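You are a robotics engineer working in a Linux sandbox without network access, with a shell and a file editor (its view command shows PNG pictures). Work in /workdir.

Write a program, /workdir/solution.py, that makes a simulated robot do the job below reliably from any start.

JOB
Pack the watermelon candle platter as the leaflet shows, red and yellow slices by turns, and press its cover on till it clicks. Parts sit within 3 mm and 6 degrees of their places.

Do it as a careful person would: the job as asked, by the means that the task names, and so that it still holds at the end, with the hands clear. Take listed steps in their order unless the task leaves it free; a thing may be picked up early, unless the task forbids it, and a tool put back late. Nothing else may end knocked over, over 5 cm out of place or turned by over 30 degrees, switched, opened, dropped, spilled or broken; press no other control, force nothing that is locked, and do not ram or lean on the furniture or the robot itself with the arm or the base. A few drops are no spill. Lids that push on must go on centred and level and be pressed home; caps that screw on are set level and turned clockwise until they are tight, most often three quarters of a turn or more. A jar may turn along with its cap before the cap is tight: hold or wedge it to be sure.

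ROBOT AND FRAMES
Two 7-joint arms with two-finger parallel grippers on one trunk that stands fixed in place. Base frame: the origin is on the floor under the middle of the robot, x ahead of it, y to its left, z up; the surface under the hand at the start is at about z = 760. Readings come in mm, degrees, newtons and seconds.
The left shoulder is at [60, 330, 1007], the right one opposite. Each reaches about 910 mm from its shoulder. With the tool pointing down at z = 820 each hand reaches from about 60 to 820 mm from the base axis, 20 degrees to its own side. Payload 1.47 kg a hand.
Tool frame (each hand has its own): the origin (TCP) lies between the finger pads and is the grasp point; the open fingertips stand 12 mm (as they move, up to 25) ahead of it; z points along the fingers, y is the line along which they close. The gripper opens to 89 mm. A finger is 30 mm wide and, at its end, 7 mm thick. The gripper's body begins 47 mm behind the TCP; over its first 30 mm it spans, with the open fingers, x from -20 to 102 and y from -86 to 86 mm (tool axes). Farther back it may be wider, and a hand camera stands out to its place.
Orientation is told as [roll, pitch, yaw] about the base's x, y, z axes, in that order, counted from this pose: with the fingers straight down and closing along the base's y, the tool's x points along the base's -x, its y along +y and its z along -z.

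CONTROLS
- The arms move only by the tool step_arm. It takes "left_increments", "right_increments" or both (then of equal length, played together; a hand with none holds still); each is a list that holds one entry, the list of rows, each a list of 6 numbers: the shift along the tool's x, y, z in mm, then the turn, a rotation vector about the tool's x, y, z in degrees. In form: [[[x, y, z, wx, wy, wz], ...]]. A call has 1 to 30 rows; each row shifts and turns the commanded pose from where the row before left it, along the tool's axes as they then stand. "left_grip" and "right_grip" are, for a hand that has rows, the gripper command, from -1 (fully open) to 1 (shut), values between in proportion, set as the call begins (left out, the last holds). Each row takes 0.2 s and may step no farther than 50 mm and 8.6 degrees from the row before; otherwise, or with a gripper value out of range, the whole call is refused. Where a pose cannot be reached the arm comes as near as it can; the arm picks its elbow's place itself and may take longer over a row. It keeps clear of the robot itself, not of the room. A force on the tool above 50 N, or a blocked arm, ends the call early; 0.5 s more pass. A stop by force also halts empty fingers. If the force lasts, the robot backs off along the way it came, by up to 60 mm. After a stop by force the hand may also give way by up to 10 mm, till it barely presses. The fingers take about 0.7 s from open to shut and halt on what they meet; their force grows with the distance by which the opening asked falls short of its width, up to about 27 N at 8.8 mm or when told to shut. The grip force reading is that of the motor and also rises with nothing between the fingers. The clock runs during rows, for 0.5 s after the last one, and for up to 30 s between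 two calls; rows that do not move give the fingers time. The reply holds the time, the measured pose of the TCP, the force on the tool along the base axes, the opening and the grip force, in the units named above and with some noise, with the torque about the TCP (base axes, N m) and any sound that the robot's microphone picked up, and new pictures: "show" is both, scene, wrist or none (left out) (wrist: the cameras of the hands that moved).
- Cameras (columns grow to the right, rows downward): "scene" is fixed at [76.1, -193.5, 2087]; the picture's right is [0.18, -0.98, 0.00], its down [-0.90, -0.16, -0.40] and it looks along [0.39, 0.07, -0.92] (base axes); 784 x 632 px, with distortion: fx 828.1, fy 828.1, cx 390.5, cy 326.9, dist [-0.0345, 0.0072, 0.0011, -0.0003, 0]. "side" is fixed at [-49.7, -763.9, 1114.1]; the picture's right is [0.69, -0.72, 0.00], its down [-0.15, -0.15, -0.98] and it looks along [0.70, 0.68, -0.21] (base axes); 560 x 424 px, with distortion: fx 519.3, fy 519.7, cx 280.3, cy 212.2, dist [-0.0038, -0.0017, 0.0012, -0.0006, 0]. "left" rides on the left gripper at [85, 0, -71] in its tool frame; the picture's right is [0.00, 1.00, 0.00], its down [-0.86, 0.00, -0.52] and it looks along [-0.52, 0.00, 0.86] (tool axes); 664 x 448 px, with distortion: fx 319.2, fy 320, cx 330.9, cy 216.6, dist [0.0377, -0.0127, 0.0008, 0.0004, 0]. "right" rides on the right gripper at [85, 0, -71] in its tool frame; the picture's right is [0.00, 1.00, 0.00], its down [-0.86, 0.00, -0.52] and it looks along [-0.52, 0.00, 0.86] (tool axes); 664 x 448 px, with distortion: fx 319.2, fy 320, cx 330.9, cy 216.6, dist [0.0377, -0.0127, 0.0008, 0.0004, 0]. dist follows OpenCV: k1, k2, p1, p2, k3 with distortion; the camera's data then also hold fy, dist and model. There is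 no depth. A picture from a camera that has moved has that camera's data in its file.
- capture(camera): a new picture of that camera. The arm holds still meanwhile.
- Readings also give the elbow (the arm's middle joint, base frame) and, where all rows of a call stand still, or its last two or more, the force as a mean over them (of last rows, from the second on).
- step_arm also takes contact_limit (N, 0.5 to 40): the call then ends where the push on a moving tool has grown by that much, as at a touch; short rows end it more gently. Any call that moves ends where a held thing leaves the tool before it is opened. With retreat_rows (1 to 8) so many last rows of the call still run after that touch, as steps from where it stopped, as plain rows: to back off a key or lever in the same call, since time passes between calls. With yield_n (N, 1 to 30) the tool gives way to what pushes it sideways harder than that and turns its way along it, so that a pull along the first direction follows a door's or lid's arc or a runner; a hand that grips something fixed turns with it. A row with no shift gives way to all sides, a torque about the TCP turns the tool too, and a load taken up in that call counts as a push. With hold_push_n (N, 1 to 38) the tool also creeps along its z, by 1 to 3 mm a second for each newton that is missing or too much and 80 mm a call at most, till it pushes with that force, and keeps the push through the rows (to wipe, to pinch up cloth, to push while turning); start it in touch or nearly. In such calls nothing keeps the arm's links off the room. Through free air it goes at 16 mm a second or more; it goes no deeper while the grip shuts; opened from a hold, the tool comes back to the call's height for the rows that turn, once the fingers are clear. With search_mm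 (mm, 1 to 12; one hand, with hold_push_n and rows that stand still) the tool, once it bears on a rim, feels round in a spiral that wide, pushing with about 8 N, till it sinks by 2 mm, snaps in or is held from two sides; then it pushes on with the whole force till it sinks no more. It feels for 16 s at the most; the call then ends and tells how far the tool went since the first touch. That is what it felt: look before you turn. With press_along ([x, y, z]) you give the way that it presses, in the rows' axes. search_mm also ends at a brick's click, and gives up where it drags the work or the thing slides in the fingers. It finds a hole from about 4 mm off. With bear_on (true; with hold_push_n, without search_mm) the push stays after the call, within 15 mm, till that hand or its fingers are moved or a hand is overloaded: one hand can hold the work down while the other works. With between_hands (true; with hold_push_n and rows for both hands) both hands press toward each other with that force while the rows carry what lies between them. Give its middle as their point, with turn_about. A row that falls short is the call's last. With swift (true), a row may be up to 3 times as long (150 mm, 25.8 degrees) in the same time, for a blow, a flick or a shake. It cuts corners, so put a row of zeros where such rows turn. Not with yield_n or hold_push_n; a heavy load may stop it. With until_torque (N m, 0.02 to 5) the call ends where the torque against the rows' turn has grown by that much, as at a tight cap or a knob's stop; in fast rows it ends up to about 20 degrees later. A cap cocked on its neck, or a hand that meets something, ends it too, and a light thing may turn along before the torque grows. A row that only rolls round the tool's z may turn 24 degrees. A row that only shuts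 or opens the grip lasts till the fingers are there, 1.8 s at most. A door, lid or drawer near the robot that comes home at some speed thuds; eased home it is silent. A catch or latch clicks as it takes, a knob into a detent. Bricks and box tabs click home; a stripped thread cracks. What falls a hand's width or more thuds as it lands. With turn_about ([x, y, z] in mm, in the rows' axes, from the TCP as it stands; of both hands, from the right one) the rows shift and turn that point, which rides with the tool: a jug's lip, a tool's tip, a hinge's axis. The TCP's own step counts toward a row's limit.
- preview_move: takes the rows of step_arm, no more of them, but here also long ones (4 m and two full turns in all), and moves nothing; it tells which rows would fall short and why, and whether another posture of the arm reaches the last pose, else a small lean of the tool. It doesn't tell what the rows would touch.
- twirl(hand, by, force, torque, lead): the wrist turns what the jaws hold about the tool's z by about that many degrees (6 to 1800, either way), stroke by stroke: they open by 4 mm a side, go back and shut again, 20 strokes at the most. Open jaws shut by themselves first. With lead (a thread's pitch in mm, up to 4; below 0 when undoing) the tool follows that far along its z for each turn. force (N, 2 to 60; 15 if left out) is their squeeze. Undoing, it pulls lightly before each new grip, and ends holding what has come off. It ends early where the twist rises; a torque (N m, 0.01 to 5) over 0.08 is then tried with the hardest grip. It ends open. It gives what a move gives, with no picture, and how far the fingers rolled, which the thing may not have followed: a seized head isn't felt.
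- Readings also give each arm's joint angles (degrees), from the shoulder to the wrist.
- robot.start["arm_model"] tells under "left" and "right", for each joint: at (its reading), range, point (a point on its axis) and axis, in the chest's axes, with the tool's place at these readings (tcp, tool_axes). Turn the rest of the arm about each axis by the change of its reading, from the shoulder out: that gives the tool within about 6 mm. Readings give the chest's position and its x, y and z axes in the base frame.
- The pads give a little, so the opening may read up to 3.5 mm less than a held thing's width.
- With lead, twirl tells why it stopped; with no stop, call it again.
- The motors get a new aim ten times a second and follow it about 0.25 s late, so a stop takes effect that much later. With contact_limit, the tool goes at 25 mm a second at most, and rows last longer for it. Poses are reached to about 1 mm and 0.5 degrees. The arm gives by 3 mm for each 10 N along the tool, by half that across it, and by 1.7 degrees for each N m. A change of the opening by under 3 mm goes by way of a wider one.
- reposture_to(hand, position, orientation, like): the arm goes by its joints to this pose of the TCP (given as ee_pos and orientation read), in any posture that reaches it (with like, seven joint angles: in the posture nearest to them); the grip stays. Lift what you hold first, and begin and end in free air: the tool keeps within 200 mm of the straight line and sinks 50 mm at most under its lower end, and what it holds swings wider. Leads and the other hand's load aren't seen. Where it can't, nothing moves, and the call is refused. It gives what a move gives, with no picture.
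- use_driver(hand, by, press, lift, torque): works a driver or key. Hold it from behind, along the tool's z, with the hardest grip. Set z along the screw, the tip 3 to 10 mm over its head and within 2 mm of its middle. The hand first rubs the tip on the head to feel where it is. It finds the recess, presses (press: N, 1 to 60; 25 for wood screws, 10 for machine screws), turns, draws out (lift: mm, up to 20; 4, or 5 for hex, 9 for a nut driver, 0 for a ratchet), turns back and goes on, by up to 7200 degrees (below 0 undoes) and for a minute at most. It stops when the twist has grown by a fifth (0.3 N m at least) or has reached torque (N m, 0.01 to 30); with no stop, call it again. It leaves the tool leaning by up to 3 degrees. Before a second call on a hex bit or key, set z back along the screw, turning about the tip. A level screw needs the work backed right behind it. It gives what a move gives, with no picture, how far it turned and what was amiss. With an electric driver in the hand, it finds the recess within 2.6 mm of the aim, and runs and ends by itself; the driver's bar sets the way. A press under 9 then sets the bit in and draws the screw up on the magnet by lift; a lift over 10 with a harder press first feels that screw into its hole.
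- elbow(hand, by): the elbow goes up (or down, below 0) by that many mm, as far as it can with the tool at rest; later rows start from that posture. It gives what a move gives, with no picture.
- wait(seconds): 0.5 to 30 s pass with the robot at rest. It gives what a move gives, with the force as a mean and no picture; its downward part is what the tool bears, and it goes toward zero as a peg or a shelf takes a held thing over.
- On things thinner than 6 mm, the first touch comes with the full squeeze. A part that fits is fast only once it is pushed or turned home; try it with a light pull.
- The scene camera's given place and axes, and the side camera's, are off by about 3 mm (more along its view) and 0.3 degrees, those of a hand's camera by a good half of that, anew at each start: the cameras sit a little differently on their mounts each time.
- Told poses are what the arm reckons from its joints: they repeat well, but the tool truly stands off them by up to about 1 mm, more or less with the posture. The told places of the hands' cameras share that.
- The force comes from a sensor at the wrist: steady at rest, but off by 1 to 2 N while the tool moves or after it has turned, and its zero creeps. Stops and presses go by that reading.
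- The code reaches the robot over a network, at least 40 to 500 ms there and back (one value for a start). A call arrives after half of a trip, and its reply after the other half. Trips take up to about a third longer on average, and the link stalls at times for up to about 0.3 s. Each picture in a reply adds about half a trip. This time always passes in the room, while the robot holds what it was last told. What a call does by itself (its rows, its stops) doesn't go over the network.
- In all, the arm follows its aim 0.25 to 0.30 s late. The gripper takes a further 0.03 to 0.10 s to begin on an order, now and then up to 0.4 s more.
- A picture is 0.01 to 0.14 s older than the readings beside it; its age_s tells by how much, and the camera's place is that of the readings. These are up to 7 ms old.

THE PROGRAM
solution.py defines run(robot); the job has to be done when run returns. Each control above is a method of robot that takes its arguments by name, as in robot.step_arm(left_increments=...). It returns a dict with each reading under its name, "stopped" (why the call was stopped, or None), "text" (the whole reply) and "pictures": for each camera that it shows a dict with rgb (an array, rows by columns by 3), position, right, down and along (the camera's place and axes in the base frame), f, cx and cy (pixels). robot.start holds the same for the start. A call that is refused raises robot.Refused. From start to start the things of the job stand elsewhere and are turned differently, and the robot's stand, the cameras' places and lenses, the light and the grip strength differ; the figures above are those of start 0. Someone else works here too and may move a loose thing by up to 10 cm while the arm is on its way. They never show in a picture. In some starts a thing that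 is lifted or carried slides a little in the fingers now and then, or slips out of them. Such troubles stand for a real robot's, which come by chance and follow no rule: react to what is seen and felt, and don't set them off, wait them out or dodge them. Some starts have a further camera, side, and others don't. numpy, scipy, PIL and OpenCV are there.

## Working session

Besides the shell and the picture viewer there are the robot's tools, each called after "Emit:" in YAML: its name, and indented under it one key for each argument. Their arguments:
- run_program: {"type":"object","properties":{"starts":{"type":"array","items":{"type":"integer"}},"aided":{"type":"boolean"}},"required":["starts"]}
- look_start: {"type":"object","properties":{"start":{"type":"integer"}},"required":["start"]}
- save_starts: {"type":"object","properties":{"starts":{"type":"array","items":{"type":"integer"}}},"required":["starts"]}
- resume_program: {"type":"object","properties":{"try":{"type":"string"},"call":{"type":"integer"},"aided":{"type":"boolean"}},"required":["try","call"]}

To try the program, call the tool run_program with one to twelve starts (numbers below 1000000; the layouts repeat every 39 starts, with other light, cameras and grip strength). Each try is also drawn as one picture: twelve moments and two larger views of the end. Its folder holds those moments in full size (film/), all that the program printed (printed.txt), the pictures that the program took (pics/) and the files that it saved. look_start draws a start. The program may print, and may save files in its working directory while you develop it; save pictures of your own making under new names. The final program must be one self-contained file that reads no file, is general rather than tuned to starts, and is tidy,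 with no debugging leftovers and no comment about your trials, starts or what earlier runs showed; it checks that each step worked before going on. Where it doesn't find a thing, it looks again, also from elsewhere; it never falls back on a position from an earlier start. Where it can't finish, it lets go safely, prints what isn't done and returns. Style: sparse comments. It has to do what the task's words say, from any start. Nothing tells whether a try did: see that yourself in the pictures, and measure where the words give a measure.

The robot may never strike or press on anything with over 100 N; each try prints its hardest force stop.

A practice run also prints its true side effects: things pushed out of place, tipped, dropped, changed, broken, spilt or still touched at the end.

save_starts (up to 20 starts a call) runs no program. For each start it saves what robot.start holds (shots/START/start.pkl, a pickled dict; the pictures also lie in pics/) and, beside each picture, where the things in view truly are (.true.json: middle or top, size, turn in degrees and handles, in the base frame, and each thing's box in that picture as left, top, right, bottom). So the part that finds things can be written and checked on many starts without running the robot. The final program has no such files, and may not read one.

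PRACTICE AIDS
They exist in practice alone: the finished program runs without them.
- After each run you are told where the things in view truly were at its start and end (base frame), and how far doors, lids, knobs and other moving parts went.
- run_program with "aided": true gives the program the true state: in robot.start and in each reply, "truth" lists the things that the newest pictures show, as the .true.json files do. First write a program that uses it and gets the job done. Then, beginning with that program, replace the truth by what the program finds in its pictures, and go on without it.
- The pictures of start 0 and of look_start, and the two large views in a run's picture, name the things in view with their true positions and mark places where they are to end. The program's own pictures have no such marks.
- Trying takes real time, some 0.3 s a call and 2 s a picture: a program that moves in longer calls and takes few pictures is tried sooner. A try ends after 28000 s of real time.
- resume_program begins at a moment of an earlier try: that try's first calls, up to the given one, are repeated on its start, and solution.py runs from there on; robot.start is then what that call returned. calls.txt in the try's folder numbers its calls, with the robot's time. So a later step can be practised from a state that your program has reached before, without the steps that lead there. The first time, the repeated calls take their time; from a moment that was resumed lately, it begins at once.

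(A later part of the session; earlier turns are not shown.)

View /workdir/v/a.png

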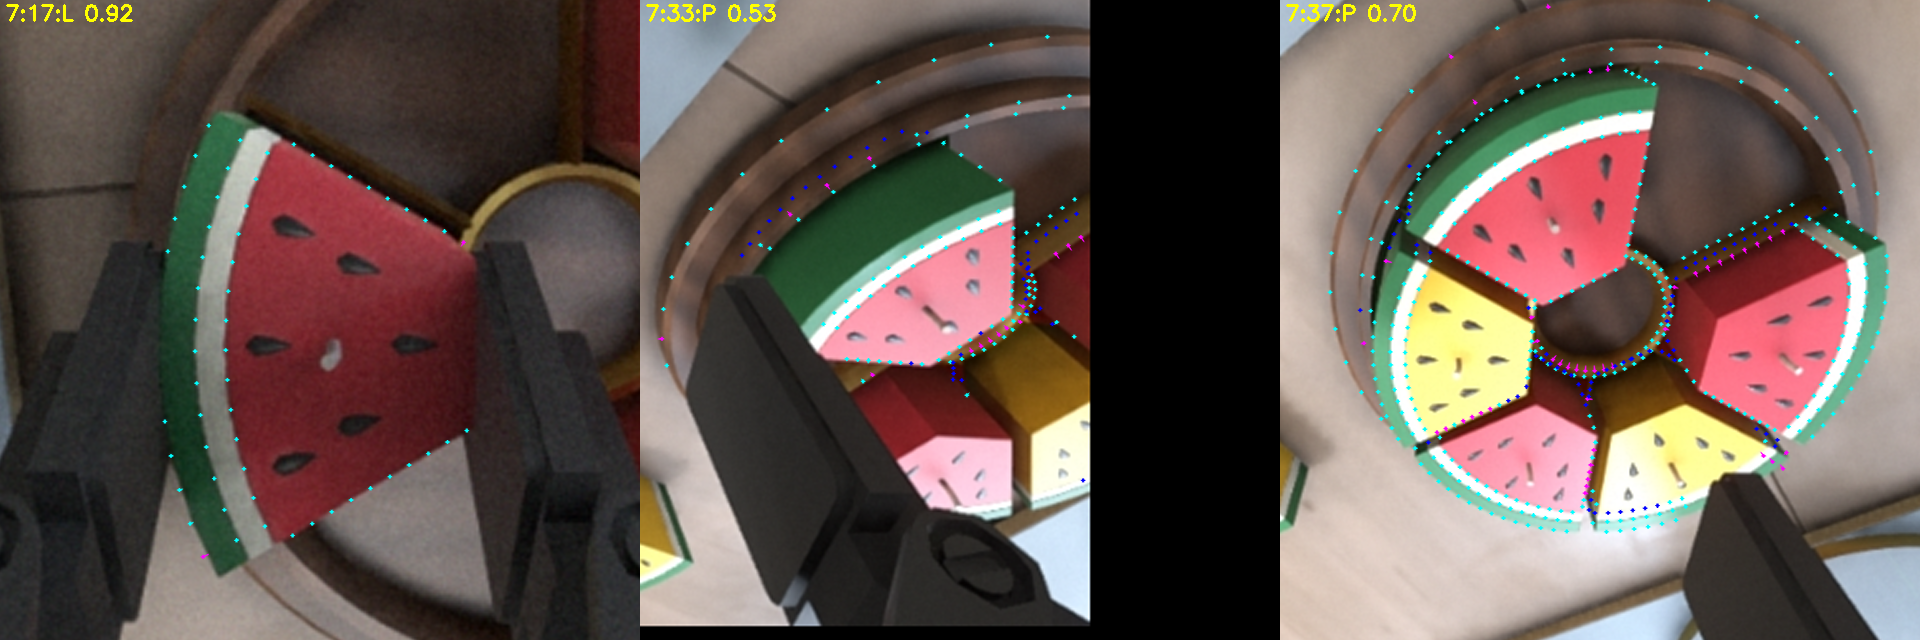

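```bash
cd /workdir && grep -A3 -E "^LOOK (15|16|17|18|19|24) " runs/007_start0/log.txt | grep -E "truth" | cut -c1-420; ./lg 7 102 115
```

```text
   truth round gi [644.0, -106.0, 772.0] y-95.0 t0 | round wh [499.0, -327.0, 796.0] y131.0 t0 | red slic [602.0, -126.0, 790.0] y-155.0 t0 | yellow s [442.0, 12.0, 781.0] y-26.0 t12 | red slic [735.0, 34.0, 783.0] y89.0 t13 | yellow s [615.0, 133.0, 785.0] y15.0 t0 | red slic [683.0, -132.0, 790.0] y-34.0 t0 | yellow s [699.0, 156.0, 785.0] y-59.0 t0 | clear pl [656.0, -343.0, 813.0] y-117.0 t0
   truth round gi [644.0, -106.0, 772.0] y-95.0 t0 | round wh [499.0, -327.0, 796.0] y131.0 t0 | red slic [602.0, -126.0, 790.0] y-155.0 t0 | yellow s [442.0, 12.0, 781.0] y-26.0 t12 | red slic [648.0, -60.0, 838.0] y86.0 t2 | yellow s [615.0, 133.0, 785.0] y15.0 t0 | red slic [683.0, -132.0, 790.0] y-34.0 t0 | yellow s [699.0, 156.0, 785.0] y-59.0 t0 | clear pl [656.0, -343.0, 813.0] y-117.0 t0
   truth round gi [644.0, -106.0, 772.0] y-95.0 t0 | round wh [499.0, -327.0, 796.0] y131.0 t0 | red slic [602.0, -126.0, 790.0] y-155.0 t0 | yellow s [442.0, 12.0, 781.0] y-26.0 t12 | red slic [648.0, -59.0, 804.0] y85.0 t1 | yellow s [615.0, 133.0, 785.0] y15.0 t0 | red slic [683.0, -132.0, 790.0] y-34.0 t0 | yellow s [699.0, 156.0, 785.0] y-59.0 t0 | clear pl [656.0, -343.0, 813.0] y-117.0 t0
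   truth round gi [644.0, -106.0, 772.0] y-95.0 t0 | round wh [499.0, -327.0, 796.0] y131.0 t0 | red slic [602.0, -126.0, 790.0] y-155.0 t0 | yellow s [442.0, 12.0, 781.0] y-26.0 t12 | red slic [648.0, -59.0, 790.0] y85.0 t0 | yellow s [615.0, 133.0, 785.0] y15.0 t0 | red slic [683.0, -132.0, 790.0] y-34.0 t0 | yellow s [699.0, 156.0, 785.0] y-59.0 t0 | clear pl [656.0, -343.0, 813.0] y-117.0 t0
   truth round gi [644.0, -106.0, 772.0] y-95.0 t0 | round wh [499.0, -327.0, 796.0] y131.0 t0 | red slic [602.0, -126.0, 790.0] y-155.0 t0 | yellow s [442.0, 12.0, 781.0] y-26.0 t12 | red slic [648.0, -59.0, 790.0] y85.0 t0 | yellow s [615.0, 133.0, 785.0] y15.0 t0 | red slic [683.0, -132.0, 790.0] y-34.0 t0 | yellow s [699.0, 156.0, 785.0] y-59.0 t0 | clear pl [656.0, -343.0, 813.0] y-117.0 t0
   truth round gi [644.0, -106.0, 772.0] y-95.0 t0 | round wh [499.0, -327.0, 796.0] y131.0 t0 | red slic [601.0, -126.0, 790.0] y-155.0 t0 | yellow s [640.0, -153.0, 790.0] y-94.0 t0 | red slic [648.0, -59.0, 790.0] y85.0 t0 | yellow s [615.0, 133.0, 785.0] y15.0 t0 | red slic [683.0, -132.0, 790.0] y-34.0 t0 | yellow s [699.0, 156.0, 785.0] y-59.0 t0 | clear pl [656.0, -343.0, 813.0] y-117.0 t0
  #102 step l n1 [730.1, 34.2, 809.3] [1.4, 16.0, 179.4] F [0.0, -0.3, 0.3] w 44.1 q [-8. 43. 29.] t 177.4 
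  #103 step l n4 [730.4, 34.2, 830.8] [1.3, 16.0, 179.4] F [-0.1, -0.1, -0.5] w 44.1 q [-8. 45. 29.] t 179.2 
INSERT
  #105 step l n8 [637.3, -59.5, 863.1] [-0.4, 30.0, 175.3] F [0.1, 0.0, -0.2] w 44.1 q [-23.  27.  52.] t 182.4 
  #106 step l n1 [637.5, -59.5, 863.2] [-0.3, 29.9, 175.3] F [0.0, -0.1, 0.0] w 44.1 q [-23.  27.  52.] t 183.6 
LOAD red slice shift [0.2 0.1 1. ] turn [ 0.2  1.3 -0.3] s0.88
LOOK 16 (#106) 0.1s pla [ 643.7 -106.6  759.9] y25.3 t0.1 s0.80
   packed 5 [-0.3  0.3  0.6  0.7  0.3  0.3] s0.93 | 3 [ 0.   0.4  0.5 -0.6  0.5  0.4] s0.97
  #107 step l n2 [637.8, -59.1, 853.3] [0.1, 29.0, 175.0] F [0.1, 0.0, -0.2] w 44.1 q [-22.  26.  51.] t 185.4 
  #108 step l n5 [637.2, -59.0, 828.8] [0.2, 28.5, 175.0] F [-0.3, 0.0, -0.4] w 44.1 q [-22.  24.  51.] t 187.4 
  #109 step l n1 [637.7, -58.8, 828.4] [0.1, 28.5, 175.0] F [-0.1, -0.1, -0.5] w 44.1 q [-22.  24.  51.] t 188.6 
LOAD red slice shift [ 0.1 -0.  -0. ] turn [-0.1  0.5 -0.1] s0.85
LOOK 17 (#109) 0.1s pla [ 643.9 -106.4  759.6] y25.2 t0.0 s0.73
   packed 5 [-0.4  0.3  0.6  0.   0.5  0.1] s0.89 | 3 [ 0.   0.4  0.5 -0.6  0.5  0.4] s0.97
  #110 step l n1 [637.8, -58.8, 827.4] [0.1, 28.5, 175.0] F [0.1, 0.0, -0.4] w 44.1 q [-22.  24.  52.] t 190.2 
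  #111 step l n1 [638.6, -59.4, 826.5] [-0.1, 28.0, 174.7] F [0.2, -0.1, -0.4] w 44.1 q [-22.  25.  51.] t 191.3 
  #112 step l n1 [637.4, -59.5, 826.1] [-0.1, 28.1, 174.7] F [-0.2, 0.1, -0.3] w 44.1 q [-22.  24.  51.] t 192.6 
  #113 step l n9 [638.2, -58.9, 815.4] [0.1, 28.2, 174.8] F [0.1, -1.2, 0.6] w 44.1 q [-22.  23.  51.] t 195.6 , "stopped in row 9 (left hand): the force on the tool changed by as much as was asked; t
RELEASE
  #114 step l n1 [638.0, -58.8, 815.5] [0.1, 28.2, 174.7] F [0.3, -2.2, -0.3] w 44.1 q [-22.  23.  51.] t 196.8 
  #115 step l n1 [638.3, -58.0, 815.4] [0.0, 28.7, 174.7] F [0.0, -0.3, 0.0] w 52.1 q [-23.  22.  52.] t 198.2 
```

```bash
cd /workdir && wc -l src/*.py && cat src/p1.py
```

```text
   78 src/dev.py
  681 src/p1.py
  167 src/p2.py
  400 src/p3.py
   19 src/x1.py
 1345 total
"""Packs the watermelon candle platter: red slices, yellow slices, white candle, cover.

Lengths are in mm and angles in degrees; poses are 4 x 4 matrices in the base frame.
"""
import itertools
from collections import namedtuple

import cv2
import numpy as np
from scipy.spatial.transform import Rotation

X, Y, Z = np.eye(3)
DOWN = np.diag([-1.0, 1.0, -1.0])
TABLE = 760.0
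BOARD = 9.0
WORK_AREA = (200.0, 900.0, -600.0, 650.0)
PLATTER_FLOOR = 14.0
BAY_RADIUS = 46.0
FULL_OPENING = 89.0
CAMERA_PLACE = np.array([85.0, 0.0, -71.0])
CAMERA_AXES = Rotation.from_matrix([[0, -0.8557, -0.5174], [1, 0, 0], [0, -0.5174, 0.8557]]).as_matrix()
RED, YELLOW, GREEN, LIGHT, BRASS, ANY = range(6)
COLOUR_AXES = np.array([[1, -1, 0], [0.5, 0.5, -1], [-1, 1, 0], [0.5, 0.5, 0], [0, 0.5, -1], [0, 0, 0]])


# Geometry

def unit(v):
    return v / np.maximum(np.linalg.norm(v, axis=-1, keepdims=True), 1e-9)


def wrap(angle, period=360.0):
    return (angle + period / 2) % period - period / 2


def turn(vector):
    return cv2.Rodrigues(np.radians(np.asarray(vector, float)))[0]


def turn_vector(axes):
    return Rotation.from_matrix(axes).as_rotvec(degrees=True)


def angle_between(a, b):
    return float(np.degrees(np.arccos(np.clip(unit(a) @ unit(b), -1, 1))))


def swing(a, b):
    """The least rotation that takes direction a to direction b."""
    return turn(unit(np.cross(a, b)) * angle_between(a, b))


def frame(place=(0, 0, 0), axes=np.eye(3)):
    pose = np.eye(4)
    pose[:3, :3], pose[:3, 3] = axes, place
    return pose


def inverse(pose):
    return frame(-pose[:3, 3] @ pose[:3, :3], pose[:3, :3].T)


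def shifted(pose, shift):
    return frame(pose[:3, 3] + shift, pose[:3, :3])


def turned(pose, axes, about=None):
    about = pose[:3, 3] if about is None else about
    return frame(about + axes @ (pose[:3, 3] - about), axes @ pose[:3, :3])


def apply(pose, points):
    return points @ pose[:3, :3].T + pose[:3, 3]


def tilt(pose):
    return angle_between(pose[:3, 2], Z)


def apart(a, b):
    return float(np.linalg.norm(a[:2, 3] - b[:2, 3]))


def differ(a, b, shift, angle):
    step = inverse(a) @ b
    return np.linalg.norm(step[:3, 3]) > shift or np.linalg.norm(turn_vector(step[:3, :3])) > angle


def heading(direction):
    return float(np.degrees(np.arctan2(direction[1], direction[0])))


def grid(*axes):
    return np.array(list(itertools.product(*axes)), float)


def radial(angles):
    angles = np.radians(angles)
    return np.stack([np.cos(angles), np.sin(angles), np.zeros_like(angles)], -1)


class Prism:
    """A convex upright prism over an anticlockwise polygon."""

    def __init__(self, polygon, low, high):
        sides = unit(np.cross(np.roll(polygon, -1, 0) - polygon, Z))
        self.normals = np.vstack([sides, Z, -Z])
        self.offsets = np.r_[(sides * polygon).sum(1), high, -low]
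        self.corners = np.vstack([polygon + low * Z, polygon + high * Z])

    def distance(self, points):
        return (points @ self.normals.T - self.offsets).max(-1)

    def hides(self, eye, points, margin=1.0):
        room = self.offsets + margin - self.normals @ eye
        speed = (points - eye) @ self.normals.T
        at = room / np.where(abs(speed) < 1e-9, 1e-9, speed)
        return np.where(speed < 0, at, 0).max(1) < np.minimum(np.where(speed < 0, 1, at).min(1), 1)


def drum(radius, low, high):
    return Prism(radius * radial(np.arange(0, 360, 15.0)), low, high)


def block(x, y, z):
    (x0, x1), (y0, y1) = sorted(x), sorted(y)
    return Prism(np.array([[x0, y0, 0], [x1, y0, 0], [x1, y1, 0], [x0, y1, 0]], float), *z)


def tip_length(opening):
    """How far the fingertips stand ahead of the TCP."""
    return float(np.interp(opening, [2, 26, 36, 44, 56, 70, 89], [24.9, 25.2, 24.6, 23.8, 22.0, 18.8, 12.3]))


def finger_solids(opening):
    half, tip = opening / 2, tip_length(opening)
    solids = []
    for side in (-1, 1):
        solids.append(block((-15, 15), (side * half, side * (half + 9)), (tip - 42, tip)))
        solids.append(block((-15, 19), (side * (half + 2), side * (half + 22)), (tip - 75, tip - 33)))
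    return solids


def hand_points(opening):
    """Points over the fingers, the gripper's body, its camera and the wrist."""
    half, tip = opening / 2, tip_length(opening)
    side = np.vstack([grid((-15, -5, 5, 15), half + np.array([0, 2.5, 7.5]), tip - np.array([0, 5, 10, 16, 28])),
                      grid((-15, 19), [half + 22], (tip - 33, tip - 55)),
                      grid((-20, 20), (20, 55, 86), [-47]),
                      grid((60, 102), [22], [-47]),
                      grid((-42, 42), [25], (-110, -150, -200, -250))])
    return np.vstack([side, side * [1, -1, 1]])


def holds(top, width, shapes, yaws):
    """Tool poses in a part's frame, closing along its x. A shape is the tool's lean about that line,
    and how far below the part's top and how far off its middle the lower corner of the fingers is."""
    poses = []
    for (lean, depth, aside), yaw in itertools.product(shapes, yaws):
        level = turn(yaw * Z) @ DOWN
        axes = level @ turn(lean * Y)
        poses.append(frame(aside * level[:, 0] + (top - depth) * Z - axes @ [-15, 0, tip_length(width)], axes))
    return poses


# Outlines: one row per edge point, holding place, tangent, direction to the coloured side, colour

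def edge(points, tangents, inward, colour):
    columns = [np.broadcast_to(part, points.shape) for part in (points, tangents, inward)]
    return np.hstack(columns + [np.full((len(points), 1), float(colour))])


def moved_outline(pose, outline):
    axes = pose[:3, :3].T
    return np.hstack([apply(pose, outline[:, :3]), outline[:, 3:6] @ axes, outline[:, 6:9] @ axes, outline[:, 9:]])


def circle_edge(radius, height, count, colour=ANY, inward=-1):
    out = radial(np.arange(count) * 360.0 / count)
    return edge(radius * out + height * Z, np.cross(Z, out), inward * out, colour)


def drum_outline(eye, radius, low, high, creases=True):
    rows = []
    for height, cap_seen in ((high, eye[2] > high), (low, eye[2] < low)):
        ring = circle_edge(radius, height, 36)
        rows.append(ring if cap_seen and creases else ring[(ring[:, :2] @ eye[:2] > radius ** 2) != cap_seen])
    distance = np.hypot(*eye[:2])
    if distance > 1.5 * radius:
        spread = np.degrees(np.arccos(radius / distance))
        for out in radial(heading(eye) + np.array([-spread, spread])):
            rows.append(edge(radius * out + np.arange(low + 3, high - 1, 4.0)[:, None] * Z, Z, -out, ANY))
    return np.vstack(rows)


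class Part:
    """A thing of known shape, with the pose at which it was last seen."""
    solids = ()
    twists = [frame(axes=turn(yaw * Z)) for yaw in range(0, 360, 30)]
    rests = [np.eye(3)]
    spread = [20, 20, 20, 8, 8, 0.01]
    least_score = 0.62

    def __init__(self):
        self.pose = None
        self.score = 0.0

    def at(self, pose, score=0.0):
        twin = object.__new__(type(self))
        twin.__dict__.update(self.__dict__, pose=pose, score=score)
        return twin

    def flipped(self):
        return self.at(self.pose @ frame(axes=turn(180 * X)), self.score)

    def bodies(self):
        """The solids that block the view."""
        return [(inverse(self.pose), self.solids[0])]

    def corners(self):
        return apply(self.pose, np.vstack([solid.corners for solid in self.solids]))

    def distance(self, points):
        local = apply(inverse(self.pose), points)
        return np.min([solid.distance(local) for solid in self.solids], 0)

    def key_outline(self, eye):
        return self.outline(eye)

    def right_way_up(self, view, others):
        return self

    def track(self, view, others):
        """The part as the picture shows it near its last pose, or None."""
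        fits = [refine(view, self, self.pose, self.spread, 3, others, axes=self.pose[:3, :3])]
        if fits[0].score < 0.85:
            poses = search(view, self, [shifted(self.pose, z * Z) for z in (-8, 0, 8)], 16, 2, others)
            fits += [refine(view, self, pose, self.spread, 4, others, axes=pose[:3, :3]) for pose in poses]
        best = best_of(fits, self.least_score)
        return best and best.right_way_up(view, others)


class Slice(Part):
    """Origin in the middle, x from the flat inner face to the rind, z towards the wick."""
    INNER, FLESH, PITH, RIND, INSET, HALF = 24.0, 58.85, 63.0, 67.85, 2.27, 16.0
    SEEDS = np.array([[3.8, 16.1, 16], [3.8, -16.1, 16], [-5.1, 11, 16], [-5.1, -11, 16],
                      [-12.7, 0, 16], [7.3, 0, 16]])
    twists = [np.eye(4)]
    rests = [np.eye(3)] + [swing(radial(angle), -Z) for angle in (120.0, -120.0, 0.0, 180.0)]
    spread = [20, 20, 20, 15, 15, 30]
    count, width, radius, hover = 3, 44.0, 35.0, 50.0
    holds = holds(HALF, width, [(0, 17, -15), (15, 19, -14), (30, 20, -11), (30, 12.5, -7.2),
                                (42, 20, -4), (42, 14, -1.5)], (90, -90))

    def __init__(self, colour):
        super().__init__()
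        self.colour = colour
        self.name = "red slice" if colour == RED else "yellow slice"
        apex = -BAY_RADIUS * X
        corner = self.INNER * np.tan(np.pi / 6) - self.INSET / np.cos(np.pi / 6)

        def span(radius):
            return 30 - np.degrees(np.arcsin(self.INSET / radius))

        rows, faces = [], []

        def add(points, tangent, inward, paint, face, other=None):
            rows.append(edge(points + apex, tangent, inward, paint))
            pair = (face, np.zeros(3) if other is None else other)
            faces.append(np.stack([np.broadcast_to(f, points.shape) for f in pair], 1))

        out = radial(np.linspace(-25, 25, 14))
        for up in (Z, -Z):
            level = self.HALF * up
            add(self.RIND * out + level, np.cross(Z, out), -out - up, GREEN, up, out)
            add(self.PITH * out + level, np.cross(Z, out), out, GREEN, up)
            add(self.FLESH * out + level, np.cross(Z, out), -out, colour, up)
            add(self.INNER * X + np.linspace(-9, 9, 7)[:, None] * Y + level, Y, X - up, colour, up, -X)
        heights = np.linspace(-12, 12, 5)[:, None] * Z
        for side in (1, -1):
            along, face = radial(30.0 * side), radial(120.0 * side)
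            for up in (Z, -Z):
                line = np.linspace(29, 56, 10)[:, None] * along - self.INSET * face
                add(line + self.HALF * up, along, -face - up, colour, up, face)
            add(self.INNER * X + side * corner * Y + heights, Z, X - face, colour, face, -X)
            add(self.RIND * radial(side * span(self.RIND)) + heights, Z, -along - face, GREEN, face, along)
            add(self.PITH * radial(side * span(self.PITH)) + heights, Z, along, GREEN, face)
            add(self.FLESH * radial(side * span(self.FLESH)) + heights, Z, -along, colour, face)
        self.edges, self.faces = np.vstack(rows), np.vstack(faces)
        arc = self.RIND * radial(np.linspace(-1, 1, 7) * span(self.RIND))
        polygon = np.vstack([arc, [self.INNER, corner, 0], [self.INNER, -corner, 0]])
        self.solids = [Prism(polygon + apex, -self.HALF, self.HALF)]

    def edges_between(self, eye, faces_seen):
        return self.edges[(np.einsum("nfk,nk->nf", self.faces, eye - self.edges[:, :3]) > 0).sum(1) == faces_seen]

    def key_outline(self, eye):
        return self.edges_between(eye, 1)

    def outline(self, eye):
        creases = self.edges_between(eye, 2)
        creases[:, -1] = ANY
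        return np.vstack([self.key_outline(eye), creases])

    def seat(self, slot):
        # Red slices sit a little far out, which leaves room for a finger between their tips.
        radius = BAY_RADIUS + (0.6 if self.colour == RED else 0.3)
        return frame(radius * radial(60.0 * slot) + (PLATTER_FLOOR + self.HALF) * Z, turn(60 * slot * Z))

    def right_way_up(self, view, others):
        near, far = facing_first(view, self)
        seeds = apply(near.pose, self.SEEDS)
        seeds = seeds[view.shows(seeds, others)]
        if len(seeds) < 3 or view.scale(seeds[0]) < 1 or angle_between(near.pose[:3, 2], view.eye - seeds[0]) > 70:
            return self
        around = seeds + (3.5 * radial(np.arange(0, 360, 45.0)) @ near.pose[:3, :3].T)[:, None]
        flesh = np.median(lookup(view.rgb, view.project(around))[..., 0], 0)
        return near if np.median(lookup(view.rgb, view.project(seeds))[:, 0] / (flesh + 1)) < 0.85 else far

    def fit(self, view, spot, others):
        spread = [50, 50, 8, 15, 15, 50]
        found = []
        for rest in self.rests:
            height = TABLE + 5 - (self.solids[0].corners @ rest[2]).min()
            place = view.eye + (spot - view.eye) * (view.eye[2] - height - 8) / (view.eye[2] - spot[2]) - 8 * Z
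            poses = [frame(place, turn(yaw * Z) @ rest) for yaw in range(0, 360, 15)]
            poses = search(view, self, poses, 21, 3.5, others)[:3]
            found += [refine(view, self, pose, spread, 6, others) for pose in poses[:2]]
            if not best_of(found, 0.85):
                leans = [turn(18 * axis) for axis in radial(np.arange(0, 360, 45.0))]
                poses = search(view, self, [turned(p, lean) for p in poses for lean in leans], 9, 3, others)
                found += [refine(view, self, pose, spread, 5, others) for pose in poses[:3]]
            if best_of(found, 0.75):
                break
        return best_of(found, self.least_score)

    def find(self, view, others):
        found = []
        for spot in view.spots(view.paints[..., self.colour], TABLE + 32, 18, 0.2, 7):
            known = list(others) + found
            if view.shows(spot[None], known)[0]:
                piece = self.fit(view, spot, known)
                if piece and all(part.distance(piece.pose[:3, 3]) > 2 for part in known):
                    found.append(piece.right_way_up(view, known))
        return found


class Candle(Part):
    """Origin in the middle, z towards the wick."""
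    name = "white candle"
    HALF = 27.0
    count, width, radius, hover = 1, 36.0, 18.0, 50.0
    solids = [drum(radius, -HALF, HALF)]
    rests = [np.eye(3), turn(90 * X), turn(-90 * X)]
    holds = holds(HALF, width, [(0, 18, -15), (25, 19, -11), (40, 19, -4), (65, 40, -4)], [90])

    def seat(self, slot):
        return frame((PLATTER_FLOOR + self.HALF) * Z)

    def outline(self, eye):
        return drum_outline(eye, self.radius, -self.HALF + 0.5, self.HALF)

    def key_outline(self, eye):
        return drum_outline(eye, self.radius, -self.HALF + 0.5, self.HALF, creases=False)

    def find(self, view, others):
        usual = float(np.median(view.light))
        pale = ramp(np.hypot(view.rg, view.gb - 0.04), 0.14, 0.07) * ramp(view.light - usual, -0.3, 0.5)
        found = []
        for spot in view.spots(pale, TABLE + 40, 20, 0.12, 6):
            standing = [frame([*spot[:2], TABLE + self.HALF + z]) for z in (0, BOARD)]
< truncated lines 379-409 >
...     hem = circle_edge(79.3, self.FOOT + 0.3, 90)
        return np.vstack([self.key_outline(eye), circle_edge(78.3, self.ROOF, 90),
                          hem[hem[:, :2] @ eye[:2] > 85 ** 2]])

    def find(self, view, others):
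        tan = np.clip(view.gb, -0.1, 0.3) * (1 - view.paints[..., :LIGHT].max(-1))
        found = []
        for spot in view.spots(tan, TABLE + BOARD - self.FOOT, 14, 0.05, 6):
            for pose in search(view, self, [frame(spot - z * Z) for z in (0, BOARD)], 15, 1.5):
                found.append(refine(view, self, pose, [50, 50, 3, 1.5, 1.5, 0.01], 2))

        def is_wood(part):
            rg, gb, _ = tint(view, part)
            return 0.08 < rg < 0.45 and 0.15 < gb < 0.6 and gb > rg - 0.04

        return [part for part in found if part.score > 0.77 and is_wood(part)]


class Platter(Part):
    """Origin under the middle, x through a bay. Packed parts are kept with poses in this frame."""
    name = "platter"
    solids = [drum(76.5, 0, 24), drum(85.5, 0, PLATTER_FLOOR)]
    least_score = 0.5

    def __init__(self):
        super().__init__()
        self.packed = {}

    def contents(self):
        return [part.at(self.pose @ part.pose) for part in self.packed.values()]

    def outline(self, eye):
        rows = [circle_edge(20.25, 22.1, 42, LIGHT, 1), circle_edge(22.5, 22.1, 42, LIGHT),
                circle_edge(70.7, 24.9, 40), circle_edge(73.9, 24.9, 40), circle_edge(84.8, 13.2, 40)]
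        profile = np.array([[1.25, 15], [1.25, 19], [0, 24.1], [-1.25, 19], [-1.25, 15]])
        for along in radial(np.arange(30, 360, 60.0)):
            across = np.cross(Z, along)
            bearing = (profile[:, 0] - eye @ across) / (eye[2] - profile[:, 1])
            for (aside, height), inward in ((profile[bearing.argmin()], across), (profile[bearing.argmax()], -across)):
                line = np.linspace(30, 62, 10)[:, None] * along + aside * across + height * Z
                rows.append(edge(line, along, inward, BRASS))
        owners = [None] * len(rows) + list(self.packed.values())
        rows += [moved_outline(p.pose, p.key_outline(apply(inverse(p.pose), eye))) for p in self.packed.values()]
        for part in self.packed.values():
            (back, solid), = part.bodies()
            rows = [r if owner is part else r[~solid.hides(apply(back, eye), apply(back, r[:, :3]))]
                    for r, owner in zip(rows, owners)]
        return np.vstack(rows)

    def fit(self, view, pose, others):
        level = frame([*pose[:2, 3], TABLE], turn(heading(pose[:3, 0]) * Z))
        return refine(view, self, pose, [20, 20, 0.5, 0.1, 0.1, 10], 2, others, level, share=0.4)

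    def scan(self, view, poses, reach, others):
        found = []
        for pose in search(view, self, poses, reach, 3, others)[:2]:
            poses = search(view, self, [turned(pose, turn(yaw * Z)) for yaw in (-3, -1.5, 0, 1.5, 3)], 3, 1, others)
            found += [self.fit(view, pose, others) for pose in poses[:1]]
        return found

    def track(self, view, others):
        fits = [self.fit(view, self.pose, others)]
        if fits[0].score < 0.7:
            fits += self.scan(view, [self.pose], 15, others)
        return best_of(fits, self.least_score)

    def find(self, view, others):
        dark = np.maximum(ramp(float(np.median(view.light)) - view.light, 0, 0.5) * ramp(view.rg, 0.03, 0.15),
                          view.paints[..., :LIGHT].max(-1))
        yaws = range(0, 360, 6) if self.packed else range(-30, 30, 4)
        found = []
        for spot in view.spots(dark, TABLE + 20, 84, 0.15, 3):
            if not best_of(found, 0.7):
                found += self.scan(view, [frame([*spot[:2], TABLE], turn(yaw * Z)) for yaw in yaws], 21, others)
        return [part for part in found if part.score > self.least_score]


# Seeing

def ramp(value, low, high):
    return np.clip((value - low) / (high - low), 0, 1)


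def lookup(image, pixels):
    flat = np.clip(pixels.reshape(-1, 2), -9, 9999).astype(np.float32)
    padded = np.zeros((len(flat) // 256 + 1, 256, 2), np.float32)
    padded.reshape(-1, 2)[:len(flat)] = flat
    values = cv2.remap(image, padded, None, cv2.INTER_LINEAR, borderMode=cv2.BORDER_REPLICATE)
    return values.reshape(padded.size // 2, -1)[:len(flat)].reshape(pixels.shape[:-1] + image.shape[2:])


class View:
    """A picture, its camera's pose, and the solids known to stand in its way."""

    def __init__(self, picture, pose, blockers=()):
        self.eye, self.axes = pose[:3, 3], pose[:3, :3]
        self.focal = np.array([picture["f"], picture.get("fy", picture["f"])])
        self.centre = np.array([picture["cx"], picture["cy"]])
        self.dist = picture.get("dist", np.zeros(5))
        self.blockers = list(blockers)
        rgb = cv2.GaussianBlur(np.asarray(picture["rgb"], np.float32), (0, 0), 0.6)
        self.size = np.array(rgb.shape[1::-1])
        self.rgb = rgb
        r, g, b = cv2.split(np.log(rgb + 10))
        self.rg, self.gb, self.light = r - g, g - b, g
        self.paints = np.dstack([ramp(self.rg - self.gb, 0.25, 0.75),
                                 ramp(self.gb - self.rg, 0.12, 0.65) * ramp(self.rg, -0.15, -0.03),
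                                 ramp(self.gb - self.rg, 0.15, 0.7) * ramp(-self.rg, 0.03, 0.15),
                                 g, self.gb - self.rg / 2 - b / 2])

    def project(self, points):
        local = (points - self.eye) @ self.axes
        depth = np.maximum(local[..., 2], 1.0)
        x, y = local[..., 0] / depth, local[..., 1] / depth
        k1, k2, p1, p2, k3 = self.dist
        rr = np.minimum(x * x + y * y, 3.0)
        gain = 1 + rr * (k1 + rr * (k2 + rr * k3))
        return np.stack([x * gain + 2 * p1 * x * y + p2 * (rr + 2 * x * x),
                         y * gain + p1 * (rr + 2 * y * y) + 2 * p2 * x * y], -1) * self.focal + self.centre

    def scale(self, point):
        return self.focal[0] / max((point - self.eye) @ self.axes[:, 2], 30.0)

    def framed(self, points):
        pixels = self.project(points)
        return ((pixels > 3) & (pixels < self.size - 4)).all(-1) & ((points - self.eye) @ self.axes[:, 2] > 20)

    def shows(self, points, others=()):
        free = self.framed(points)
        for back, solid in self.blockers + [body for part in others for body in part.bodies()]:
            free &= ~solid.hides(apply(back, self.eye), apply(back, points))
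        return free

    def sees(self, part, others, share):
        points = apply(part.pose, part.key_outline(apply(inverse(part.pose), self.eye))[:, :3])
        return self.shows(points, others).mean() > share

    def edges(self, outline, pose, others=()):
        """The visible edge points of an outline, their outward normals in the picture and their colours."""
        rows = moved_outline(pose, outline(apply(inverse(pose), self.eye)))
        rows = rows[self.shows(rows[:, :3], others)]
        points = rows[:, :3]
        at, ahead, inside = self.project(np.stack([points, points + 0.1 * rows[:, 3:6], points + 0.1 * rows[:, 6:9]]))
        normals = unit((ahead - at)[:, ::-1] * [1, -1])
        normals[((inside - at) * normals).sum(1) > 0] *= -1
        return points, normals, rows[:, 9].astype(int)

    def contrast(self, pixels, step, colours):
        """How much each edge point (last axis but one) looks like its edge, 0 to 1, and the raw colour step."""
        both = np.stack([pixels - step, pixels + step])
        inner, outer = lookup(self.rgb, both)
        change = inner - outer
        jump = np.where(colours == ANY, np.linalg.norm(change, axis=-1), (change * COLOUR_AXES[colours]).sum(-1))
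        jump = np.maximum(jump, 0)
        inner, outer = lookup(self.paints, both)
        fall = np.maximum((inner - outer)[..., np.arange(len(colours)), np.minimum(colours, BRASS)], 0)
        fall = np.where(colours >= LIGHT, fall / (fall + 0.2), fall)
        return np.where(colours == ANY, jump / (jump + 25), fall), jump

    def match(self, pixels, normals, colours, window):
        """The offset along each normal to the likeliest edge, and how sure that edge is."""
        offsets = np.linspace(-window, window, 2 * int(np.clip(3 * window, 6, 16)) + 1)
        tangents = normals[:, ::-1] * [1, -1]
        probes = pixels + offsets[:, None, None] * normals + np.array([-1.2, 0, 1.2])[:, None, None, None] * tangents
        likeness, jump = (v.mean(0) for v in self.contrast(probes, max(0.9, window / 8) * normals, colours))
        likeness = np.maximum(likeness, 0.27 * ramp(jump, 0, 24) * (colours < LIGHT))
        response = jump * ramp(likeness, 0, 0.15) if window < 3.5 else likeness
        best = (response * (1 - 0.3 * (offsets[:, None] / window) ** 2)).argmax(0)
        inner = np.clip(best, 1, len(offsets) - 2)
        column = np.arange(len(best))
        a, b, c = (response[inner + k, column] for k in (-1, 0, 1))
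        fine = np.clip(0.5 * (a - c) / np.minimum(a - 2 * b + c, -1e-6), -1, 1)
        sure = ramp(likeness[inner, column], 0.08, 0.35) * (best == inner)
        return offsets[inner] + fine * (offsets[1] - offsets[0]), sure

    def from_above(self, image, height, cell=3.0):
        x0, x1, y0, y1 = WORK_AREA
        x, y = np.meshgrid(np.arange(x0, x1, cell), np.arange(y0, y1, cell), indexing="ij")
        places = np.stack([x, y, np.full_like(x, height)], -1)
        return places, lookup(image, self.project(places)), self.framed(places)

    def spots(self, image, height, radius, least, count):
        """Places where a disc of this radius stands out from its surroundings, the clearest first."""
        places, plan, framed = self.from_above(image.astype(np.float32), height)
        outer = radius + max(9.0, radius / 4)
        steps = np.arange(-(outer // 3), outer // 3 + 1) * 3.0
        distance = np.hypot(*np.meshgrid(steps, steps))
        disc, ring = distance <= radius, (distance > radius) & (distance <= outer)
        kernel = disc / disc.sum() - ring / ring.sum()
        response = cv2.filter2D(plan, -1, kernel) * framed
        found = []
        while len(found) < count and response.max() > least:
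            found.append(places[np.unravel_index(response.argmax(), response.shape)])
            response[np.linalg.norm(places - found[-1], axis=-1) < max(30.0, radius / 2)] = 0
        return found


def search(view, part, poses, reach, step, others=(), plane=(X, Y)):
    """Slides each pose over a plane to where the part's outline fits best; gives them best first."""
    steps = np.arange(-round(reach / step), round(reach / step) + 1) * step
    shifts = grid(steps, steps) @ np.array(plane)
    ranked = []
    for pose in poses:
        points, normals, colours = view.edges(part.key_outline, pose, others)
        if len(points) >= 12:
            gap = max(1.0, 0.7 * step * view.scale(pose[:3, 3]))
            fits = view.contrast(view.project(points + shifts[:, None]), gap * normals, colours)[0].sum(1)
            ranked.append((fits.max() / (len(points) + 10), shifted(pose, shifts[fits.argmax()])))
    return [pose for _, pose in sorted(ranked, key=lambda entry: -entry[0])]


def refine(view, part, pose, spread, reach, others=(), prior=None, axes=np.eye(3), share=0.7):
    """Fits the outline to the picture and scores the fit.

    spread: the likely shift and turn from the prior, in the given axes.
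    share: how much of the outline has to be in sight for a full score.
    """
    prior = pose if prior is None else prior
    stiffness = 1 / np.square(spread)
    first = max(reach * view.scale(pose[:3, 3]), 2.0)
    for window in np.r_[first, np.geomspace(first, 2.0, 2 + int(2 * np.log2(first / 2))), 1.6, 1.6]:
        points, normals, colours = view.edges(part.outline, pose, others)
        if len(points) < 12:
            return part.at(pose)
        pixels = view.project(points)
        offsets, sure = view.match(pixels, normals, colours, window)
        slopes = 10 * ((view.project(points + 0.1 * axes.T[:, None]) - pixels) * normals).sum(-1).T
        jacobian = np.hstack([slopes, np.radians(np.cross((points - pose[:3, 3]) @ axes, slopes))])
        drift = np.r_[(pose[:3, 3] - prior[:3, 3]) @ axes, turn_vector(pose[:3, :3] @ prior[:3, :3].T) @ axes]
        step = np.zeros(6)
        for tolerance in window * np.array([1.0, 0.5, 0.3, 0.25]):
            weights = sure / (1 + ((offsets - jacobian @ step) / tolerance) ** 2) ** 2 / (0.4 * window) ** 2
            weighted = jacobian.T * weights
            step = np.linalg.solve(weighted @ jacobian + np.diag(stiffness), weighted @ offsets - stiffness * drift)
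        pose = turned(shifted(pose, axes @ step[:3]), turn(axes @ step[3:]))
    points, normals, colours = view.edges(part.key_outline, pose, others)
    if len(points) < 12:
        return part.at(pose)
    slack = np.clip(0.5 * view.scale(pose[:3, 3]), 0.8, 1.15)
    offsets, sure = view.match(view.project(points), normals, colours, 3 * slack)
    expected = max(len(points), share * len(part.key_outline(apply(inverse(pose), view.eye))))
    return part.at(pose, float((sure * ramp(abs(offsets), 2 * slack, slack)).sum() / expected))


def best_of(parts, least):
    best = max(parts, key=lambda part: part.score, default=None)
    return best if best is not None and best.score >= least else None


def facing_first(view, part):
    """A part and its upturned twin, the one whose top faces the camera first."""
    twins = part, part.flipped()
    return twins if part.pose[:3, 2] @ (view.eye - part.pose[:3, 3]) > 0 else twins[::-1]


def tint(view, part):
    """The median log colour ratios over a part's outline, drawn in towards its middle."""
    pixels = view.project(view.edges(part.key_outline, part.pose)[0])
    pixels = np.vstack([pixels.mean(0) + k * (pixels - pixels.mean(0)) for k in (0.3, 0.6)])
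    return [float(np.median(lookup(image, pixels))) for image in (view.rg, view.gb, view.light)]


def camera_offset(picture, opening):
    """Where a hand's camera really sits against its drawing, judged by the open fingers, and the fit's score."""
    half = opening / 2
    lines = [((14, 2.5, 11.78), (14, 5.5, 11.78), -Z, 8), ((-10, 0, 10.62), (10, 0, 10.62), Y, 12),
             ((-14.45, 0, -18), (-14.45, 0, 6), Y, 14), ((15, 7.71, 8), (15, 7.71, -1), -Y, 8),
             ((15, 8.58, -8), (15, 8.58, -22), -Y, 10)]
    rows = []
    for mirror in (np.array([1, 1, 1]), np.array([1, -1, 1])):
        for a, b, inward, count in lines:
            points = (np.linspace(a, b, count) + half * Y) * mirror
            rows.append(edge(points, unit(points[1] - points[0]), -inward * mirror, LIGHT))
    fingers = Part()
    fingers.outline = lambda eye: np.vstack(rows)
    view = View(picture, frame(CAMERA_PLACE, CAMERA_AXES))
    poses = [frame(depth * CAMERA_AXES[:, 2]) for depth in np.arange(-9, 9.1, 1.5)]
    pose = search(view, fingers, poses, 6, 0.5, plane=CAMERA_AXES.T[:2])[0]
    fit = refine(view, fingers, pose, [9, 9, 9, 0.001, 0.001, 0.001], 1.0)
    return -fit.pose[:3, 3], fit.score
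```

```bash
cd /workdir && cat src/p2.py
```

```text
# Moving

class Setback(Exception):
    """A step did not work out; the job goes on from a fresh look."""


def clearance(points, things, floor):
    return min([points[:, 2].min() - floor] + [thing.distance(points).min() for thing in things])


def line(start, goal, pace):
    shift, angle = (goal - start)[:3, 3], turn_vector(goal[:3, :3] @ start[:3, :3].T)
    count = int(max(np.linalg.norm(shift) / pace, np.linalg.norm(angle) / min(pace, 8.2))) + 1
    return [turned(shifted(start, k * shift), turn(k * angle)) for k in np.arange(1, count + 1) / count]


class Arm:
    UPPER_ARM, FOREARM, WRIST_OFFSET, HAND, REACH = 298.0, 351.0, 76.0, 247.0, 640.0

    def __init__(self, robot, side):
        self.robot, self.side = robot, side
        start, model = robot.start, robot.start["arm_model"][side]
        self.shoulder = start["chest position"] + np.array(model["point"][0]) @ start["chest axes"]
        self.spin_sense = -np.sign(np.dot(model["axis"][-1], model["tool_axes"][2]))
        self.camera, self.camera_score = frame(CAMERA_PLACE, CAMERA_AXES), 0.5
        self.load = None
        self.parked = False
        self.read(start)
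        self.aim = self.tool
        self.calibrate(start["pictures"][side])

    def read(self, reply):
        axes = Rotation.from_euler("xyz", reply[self.side + "_orientation"], degrees=True).as_matrix()
        self.tool = frame(reply[self.side + "_ee_pos"], axes @ DOWN)
        self.opening = reply[self.side + "_width"]
        self.push = reply[self.side + "_force"][2]
        self.spin = self.spin_sense * reply[self.side + "_joint angles"][-1]
        self.reply = reply

    def calibrate(self, picture):
        if self.opening > FULL_OPENING - 1 and self.camera_score < 0.9:
            offset, score = camera_offset(picture, self.opening)
            if score > self.camera_score:
                self.camera, self.camera_score = frame(CAMERA_PLACE + offset, CAMERA_AXES), score

    def look(self):
        if self.side not in self.reply.get("pictures", ()):
            self.play([], show="wrist")
        picture = self.reply["pictures"][self.side]
        self.calibrate(picture)
        fingers = [(inverse(self.tool), solid) for solid in finger_solids(self.opening)]
        return View(picture, self.tool @ self.camera, fingers)

    def held(self):
        """The load, whose pose is kept in the tool's frame, as it stands in the base frame."""
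        return self.load.at(self.tool @ self.load.pose)

    def posture(self, tool):
        """With the elbow up: the wrist's distance from the shoulder, the hand's spin and its bend."""
        along = tool[:3, 2]
        back = self.shoulder - tool[:3, 3] + self.HAND * along
        back = back - self.WRIST_OFFSET * unit(back - (back @ along) * along)
        stretch = np.linalg.norm(back)
        cosine = (stretch ** 2 + self.FOREARM ** 2 - self.UPPER_ARM ** 2) / (2 * self.FOREARM * stretch)
        rise = np.arccos(min(cosine, 1)) + np.radians(13)
        forearm = -(np.cos(rise) * unit(back) + np.sin(rise) * unit(Z - back * back[2] / stretch ** 2)) @ tool[:3, :3]
        return stretch, heading(forearm), angle_between(forearm, Z)

    def effort(self, tool):
        stretch, spin, bend = self.posture(tool)
        if not (120 < stretch < self.REACH and abs(spin) < 160 and bend > 15):
            return np.inf
        limits = ramp(stretch, 610, self.REACH) + ramp(abs(spin), 125, 160) + ramp(bend, 35, 15)
        return limits + angle_between(tool[:3, 2], -Z) / 30 + (abs(spin) + max(stretch, 400)) / 1000

    def within_reach(self, tool):
        inward = unit((self.shoulder - tool[:3, 3]) * [1, 1, 0])
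        return shifted(tool, 1.1 * max(self.posture(tool)[0] - self.REACH - 3, 0) * inward)

    def path(self, goals, pace):
        return [pose for a, b in zip([self.aim] + goals, goals) for pose in line(a, b, pace)]

    def rows(self, poses):
        steps = [inverse(a) @ b for a, b in zip([self.aim] + poses, poses)]
        return [np.r_[step[:3, 3], turn_vector(step[:3, :3])].tolist() for step in steps]

    def play(self, rows, opening=None, show="none", **options):
        rows = rows + [[0.0] * 6] * (2 if show != "none" else not rows)
        if opening is not None:
            options[self.side + "_grip"] = 1 - 2 * min(opening / FULL_OPENING, 1)
        while rows:
            options[self.side + "_increments"], rows = [rows[:30]], rows[30:]
            self.read(self.robot.step_arm(show="none" if rows else show, **options))
            if self.reply["stopped"]:
                break
        if self.load and self.opening < self.load.width - 6:
            name, self.load, self.aim = self.load.name, None, self.tool
            raise Setback(f"the {name} slipped out of the fingers")

    def follow(self, poses, **options):
        """Goes through the poses; False if something stopped the arm."""
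        self.play(self.rows(poses), **options)
        # The motors get the commanded pose rounded, so a reading only corrects the aim in part.
        shift = np.clip((poses[-1] - self.tool)[:3, 3], -0.7, 0.7)
        angle = np.clip(turn_vector(poses[-1][:3, :3] @ self.tool[:3, :3].T), -0.35, 0.35)
        self.aim = turned(shifted(self.tool, 0.65 * shift), turn(0.65 * angle))
        return not self.reply["stopped"]

    def go(self, *goals, pace=20.0, **options):
        return self.follow(self.path(list(goals), pace), **options)

    def set_opening(self, opening):
        self.play([], opening)

    def attitude(self, tool, spin):
        """The tool's lean from upright and its yaw, which runs on over the wrist's whole range."""
        lean = swing(-Z, tool[:3, 2])
        near = heading(tool[:3, 3] - self.shoulder) + spin
        return np.r_[turn_vector(lean), near + wrap(heading(tool[:3, 0] @ lean) - near)]

    def route(self, goal, things):
        """Up, across at the least height that clears everything, and down."""
        pace, floor = (28.0, TABLE + 48) if self.load else (45.0, TABLE + 100)
        points = np.vstack([hand_points(self.opening)] + ([self.load.corners()] if self.load else []))
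        first, last = self.attitude(self.aim, self.spin), self.attitude(goal, self.posture(goal)[1])
        angle = np.linalg.norm((last - first)[:3]) + abs(last[3] - first[3])
        count = int(max(np.linalg.norm((goal - self.tool)[:3, 3]) / pace, angle / 8)) + 2
        axes = [turn(a[:3]) @ turn((a[3] + 180) * Z) @ DOWN for a in np.linspace(first, last, count)]
        for height in np.arange(floor, floor + 300, 10):
            ends = [np.r_[pose[:2, 3], max(pose[2, 3], height)] for pose in (self.aim, goal)]
            across = [frame(*pair) for pair in zip(np.linspace(*ends, count), axes)]
            if all(clearance(apply(pose, points), things, floor) > 12 for pose in across):
                break
        return self.path([self.within_reach(pose) for pose in across + [goal]], pace + 1)

    def can_follow(self, poses):
        rows = self.rows(poses[::-(len(poses) // 30 + 1)][::-1])
        return "every row is in reach" in self.robot.preview_move(**{self.side + "_increments": [rows]})["text"]

    def travel(self, goal, things, **options):
        self.parked = False
        poses = self.route(goal, things)
        if not self.can_follow(poses):
            self.read(self.robot.elbow(hand=self.side, by=200))
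            poses = self.route(goal, things)
            if not self.can_follow(poses):
                self.reposture(goal)
                poses = self.route(goal, things)
        if not self.follow(poses, **options) or differ(self.tool, poses[-1], 12, 4):
            raise Setback(f"the {self.side} arm did not get where it was sent")

    def reposture(self, goal):
        start, end = (self.within_reach(shifted(pose, max(TABLE + 240 - pose[2, 3], 0) * Z))
                      for pose in (self.tool, goal))
        self.go(start)
        angles = Rotation.from_matrix(end[:3, :3] @ DOWN).as_euler("xyz", degrees=True)
        self.read(self.robot.reposture_to(hand=self.side, position=end[:3, 3].tolist(), orientation=angles.tolist()))
        self.aim = self.tool

    def upright(self, place, spin=0.0):
        return frame(place, turn((heading(place - self.shoulder) + spin + 180) * Z) @ DOWN)

    def park(self, things):
        if not self.parked:
            place = self.shoulder + [250, 190 * np.sign(self.shoulder[1]), 20]
            self.travel(self.upright(place, np.clip(self.spin, -90, 90)), things)
            self.parked = True
```

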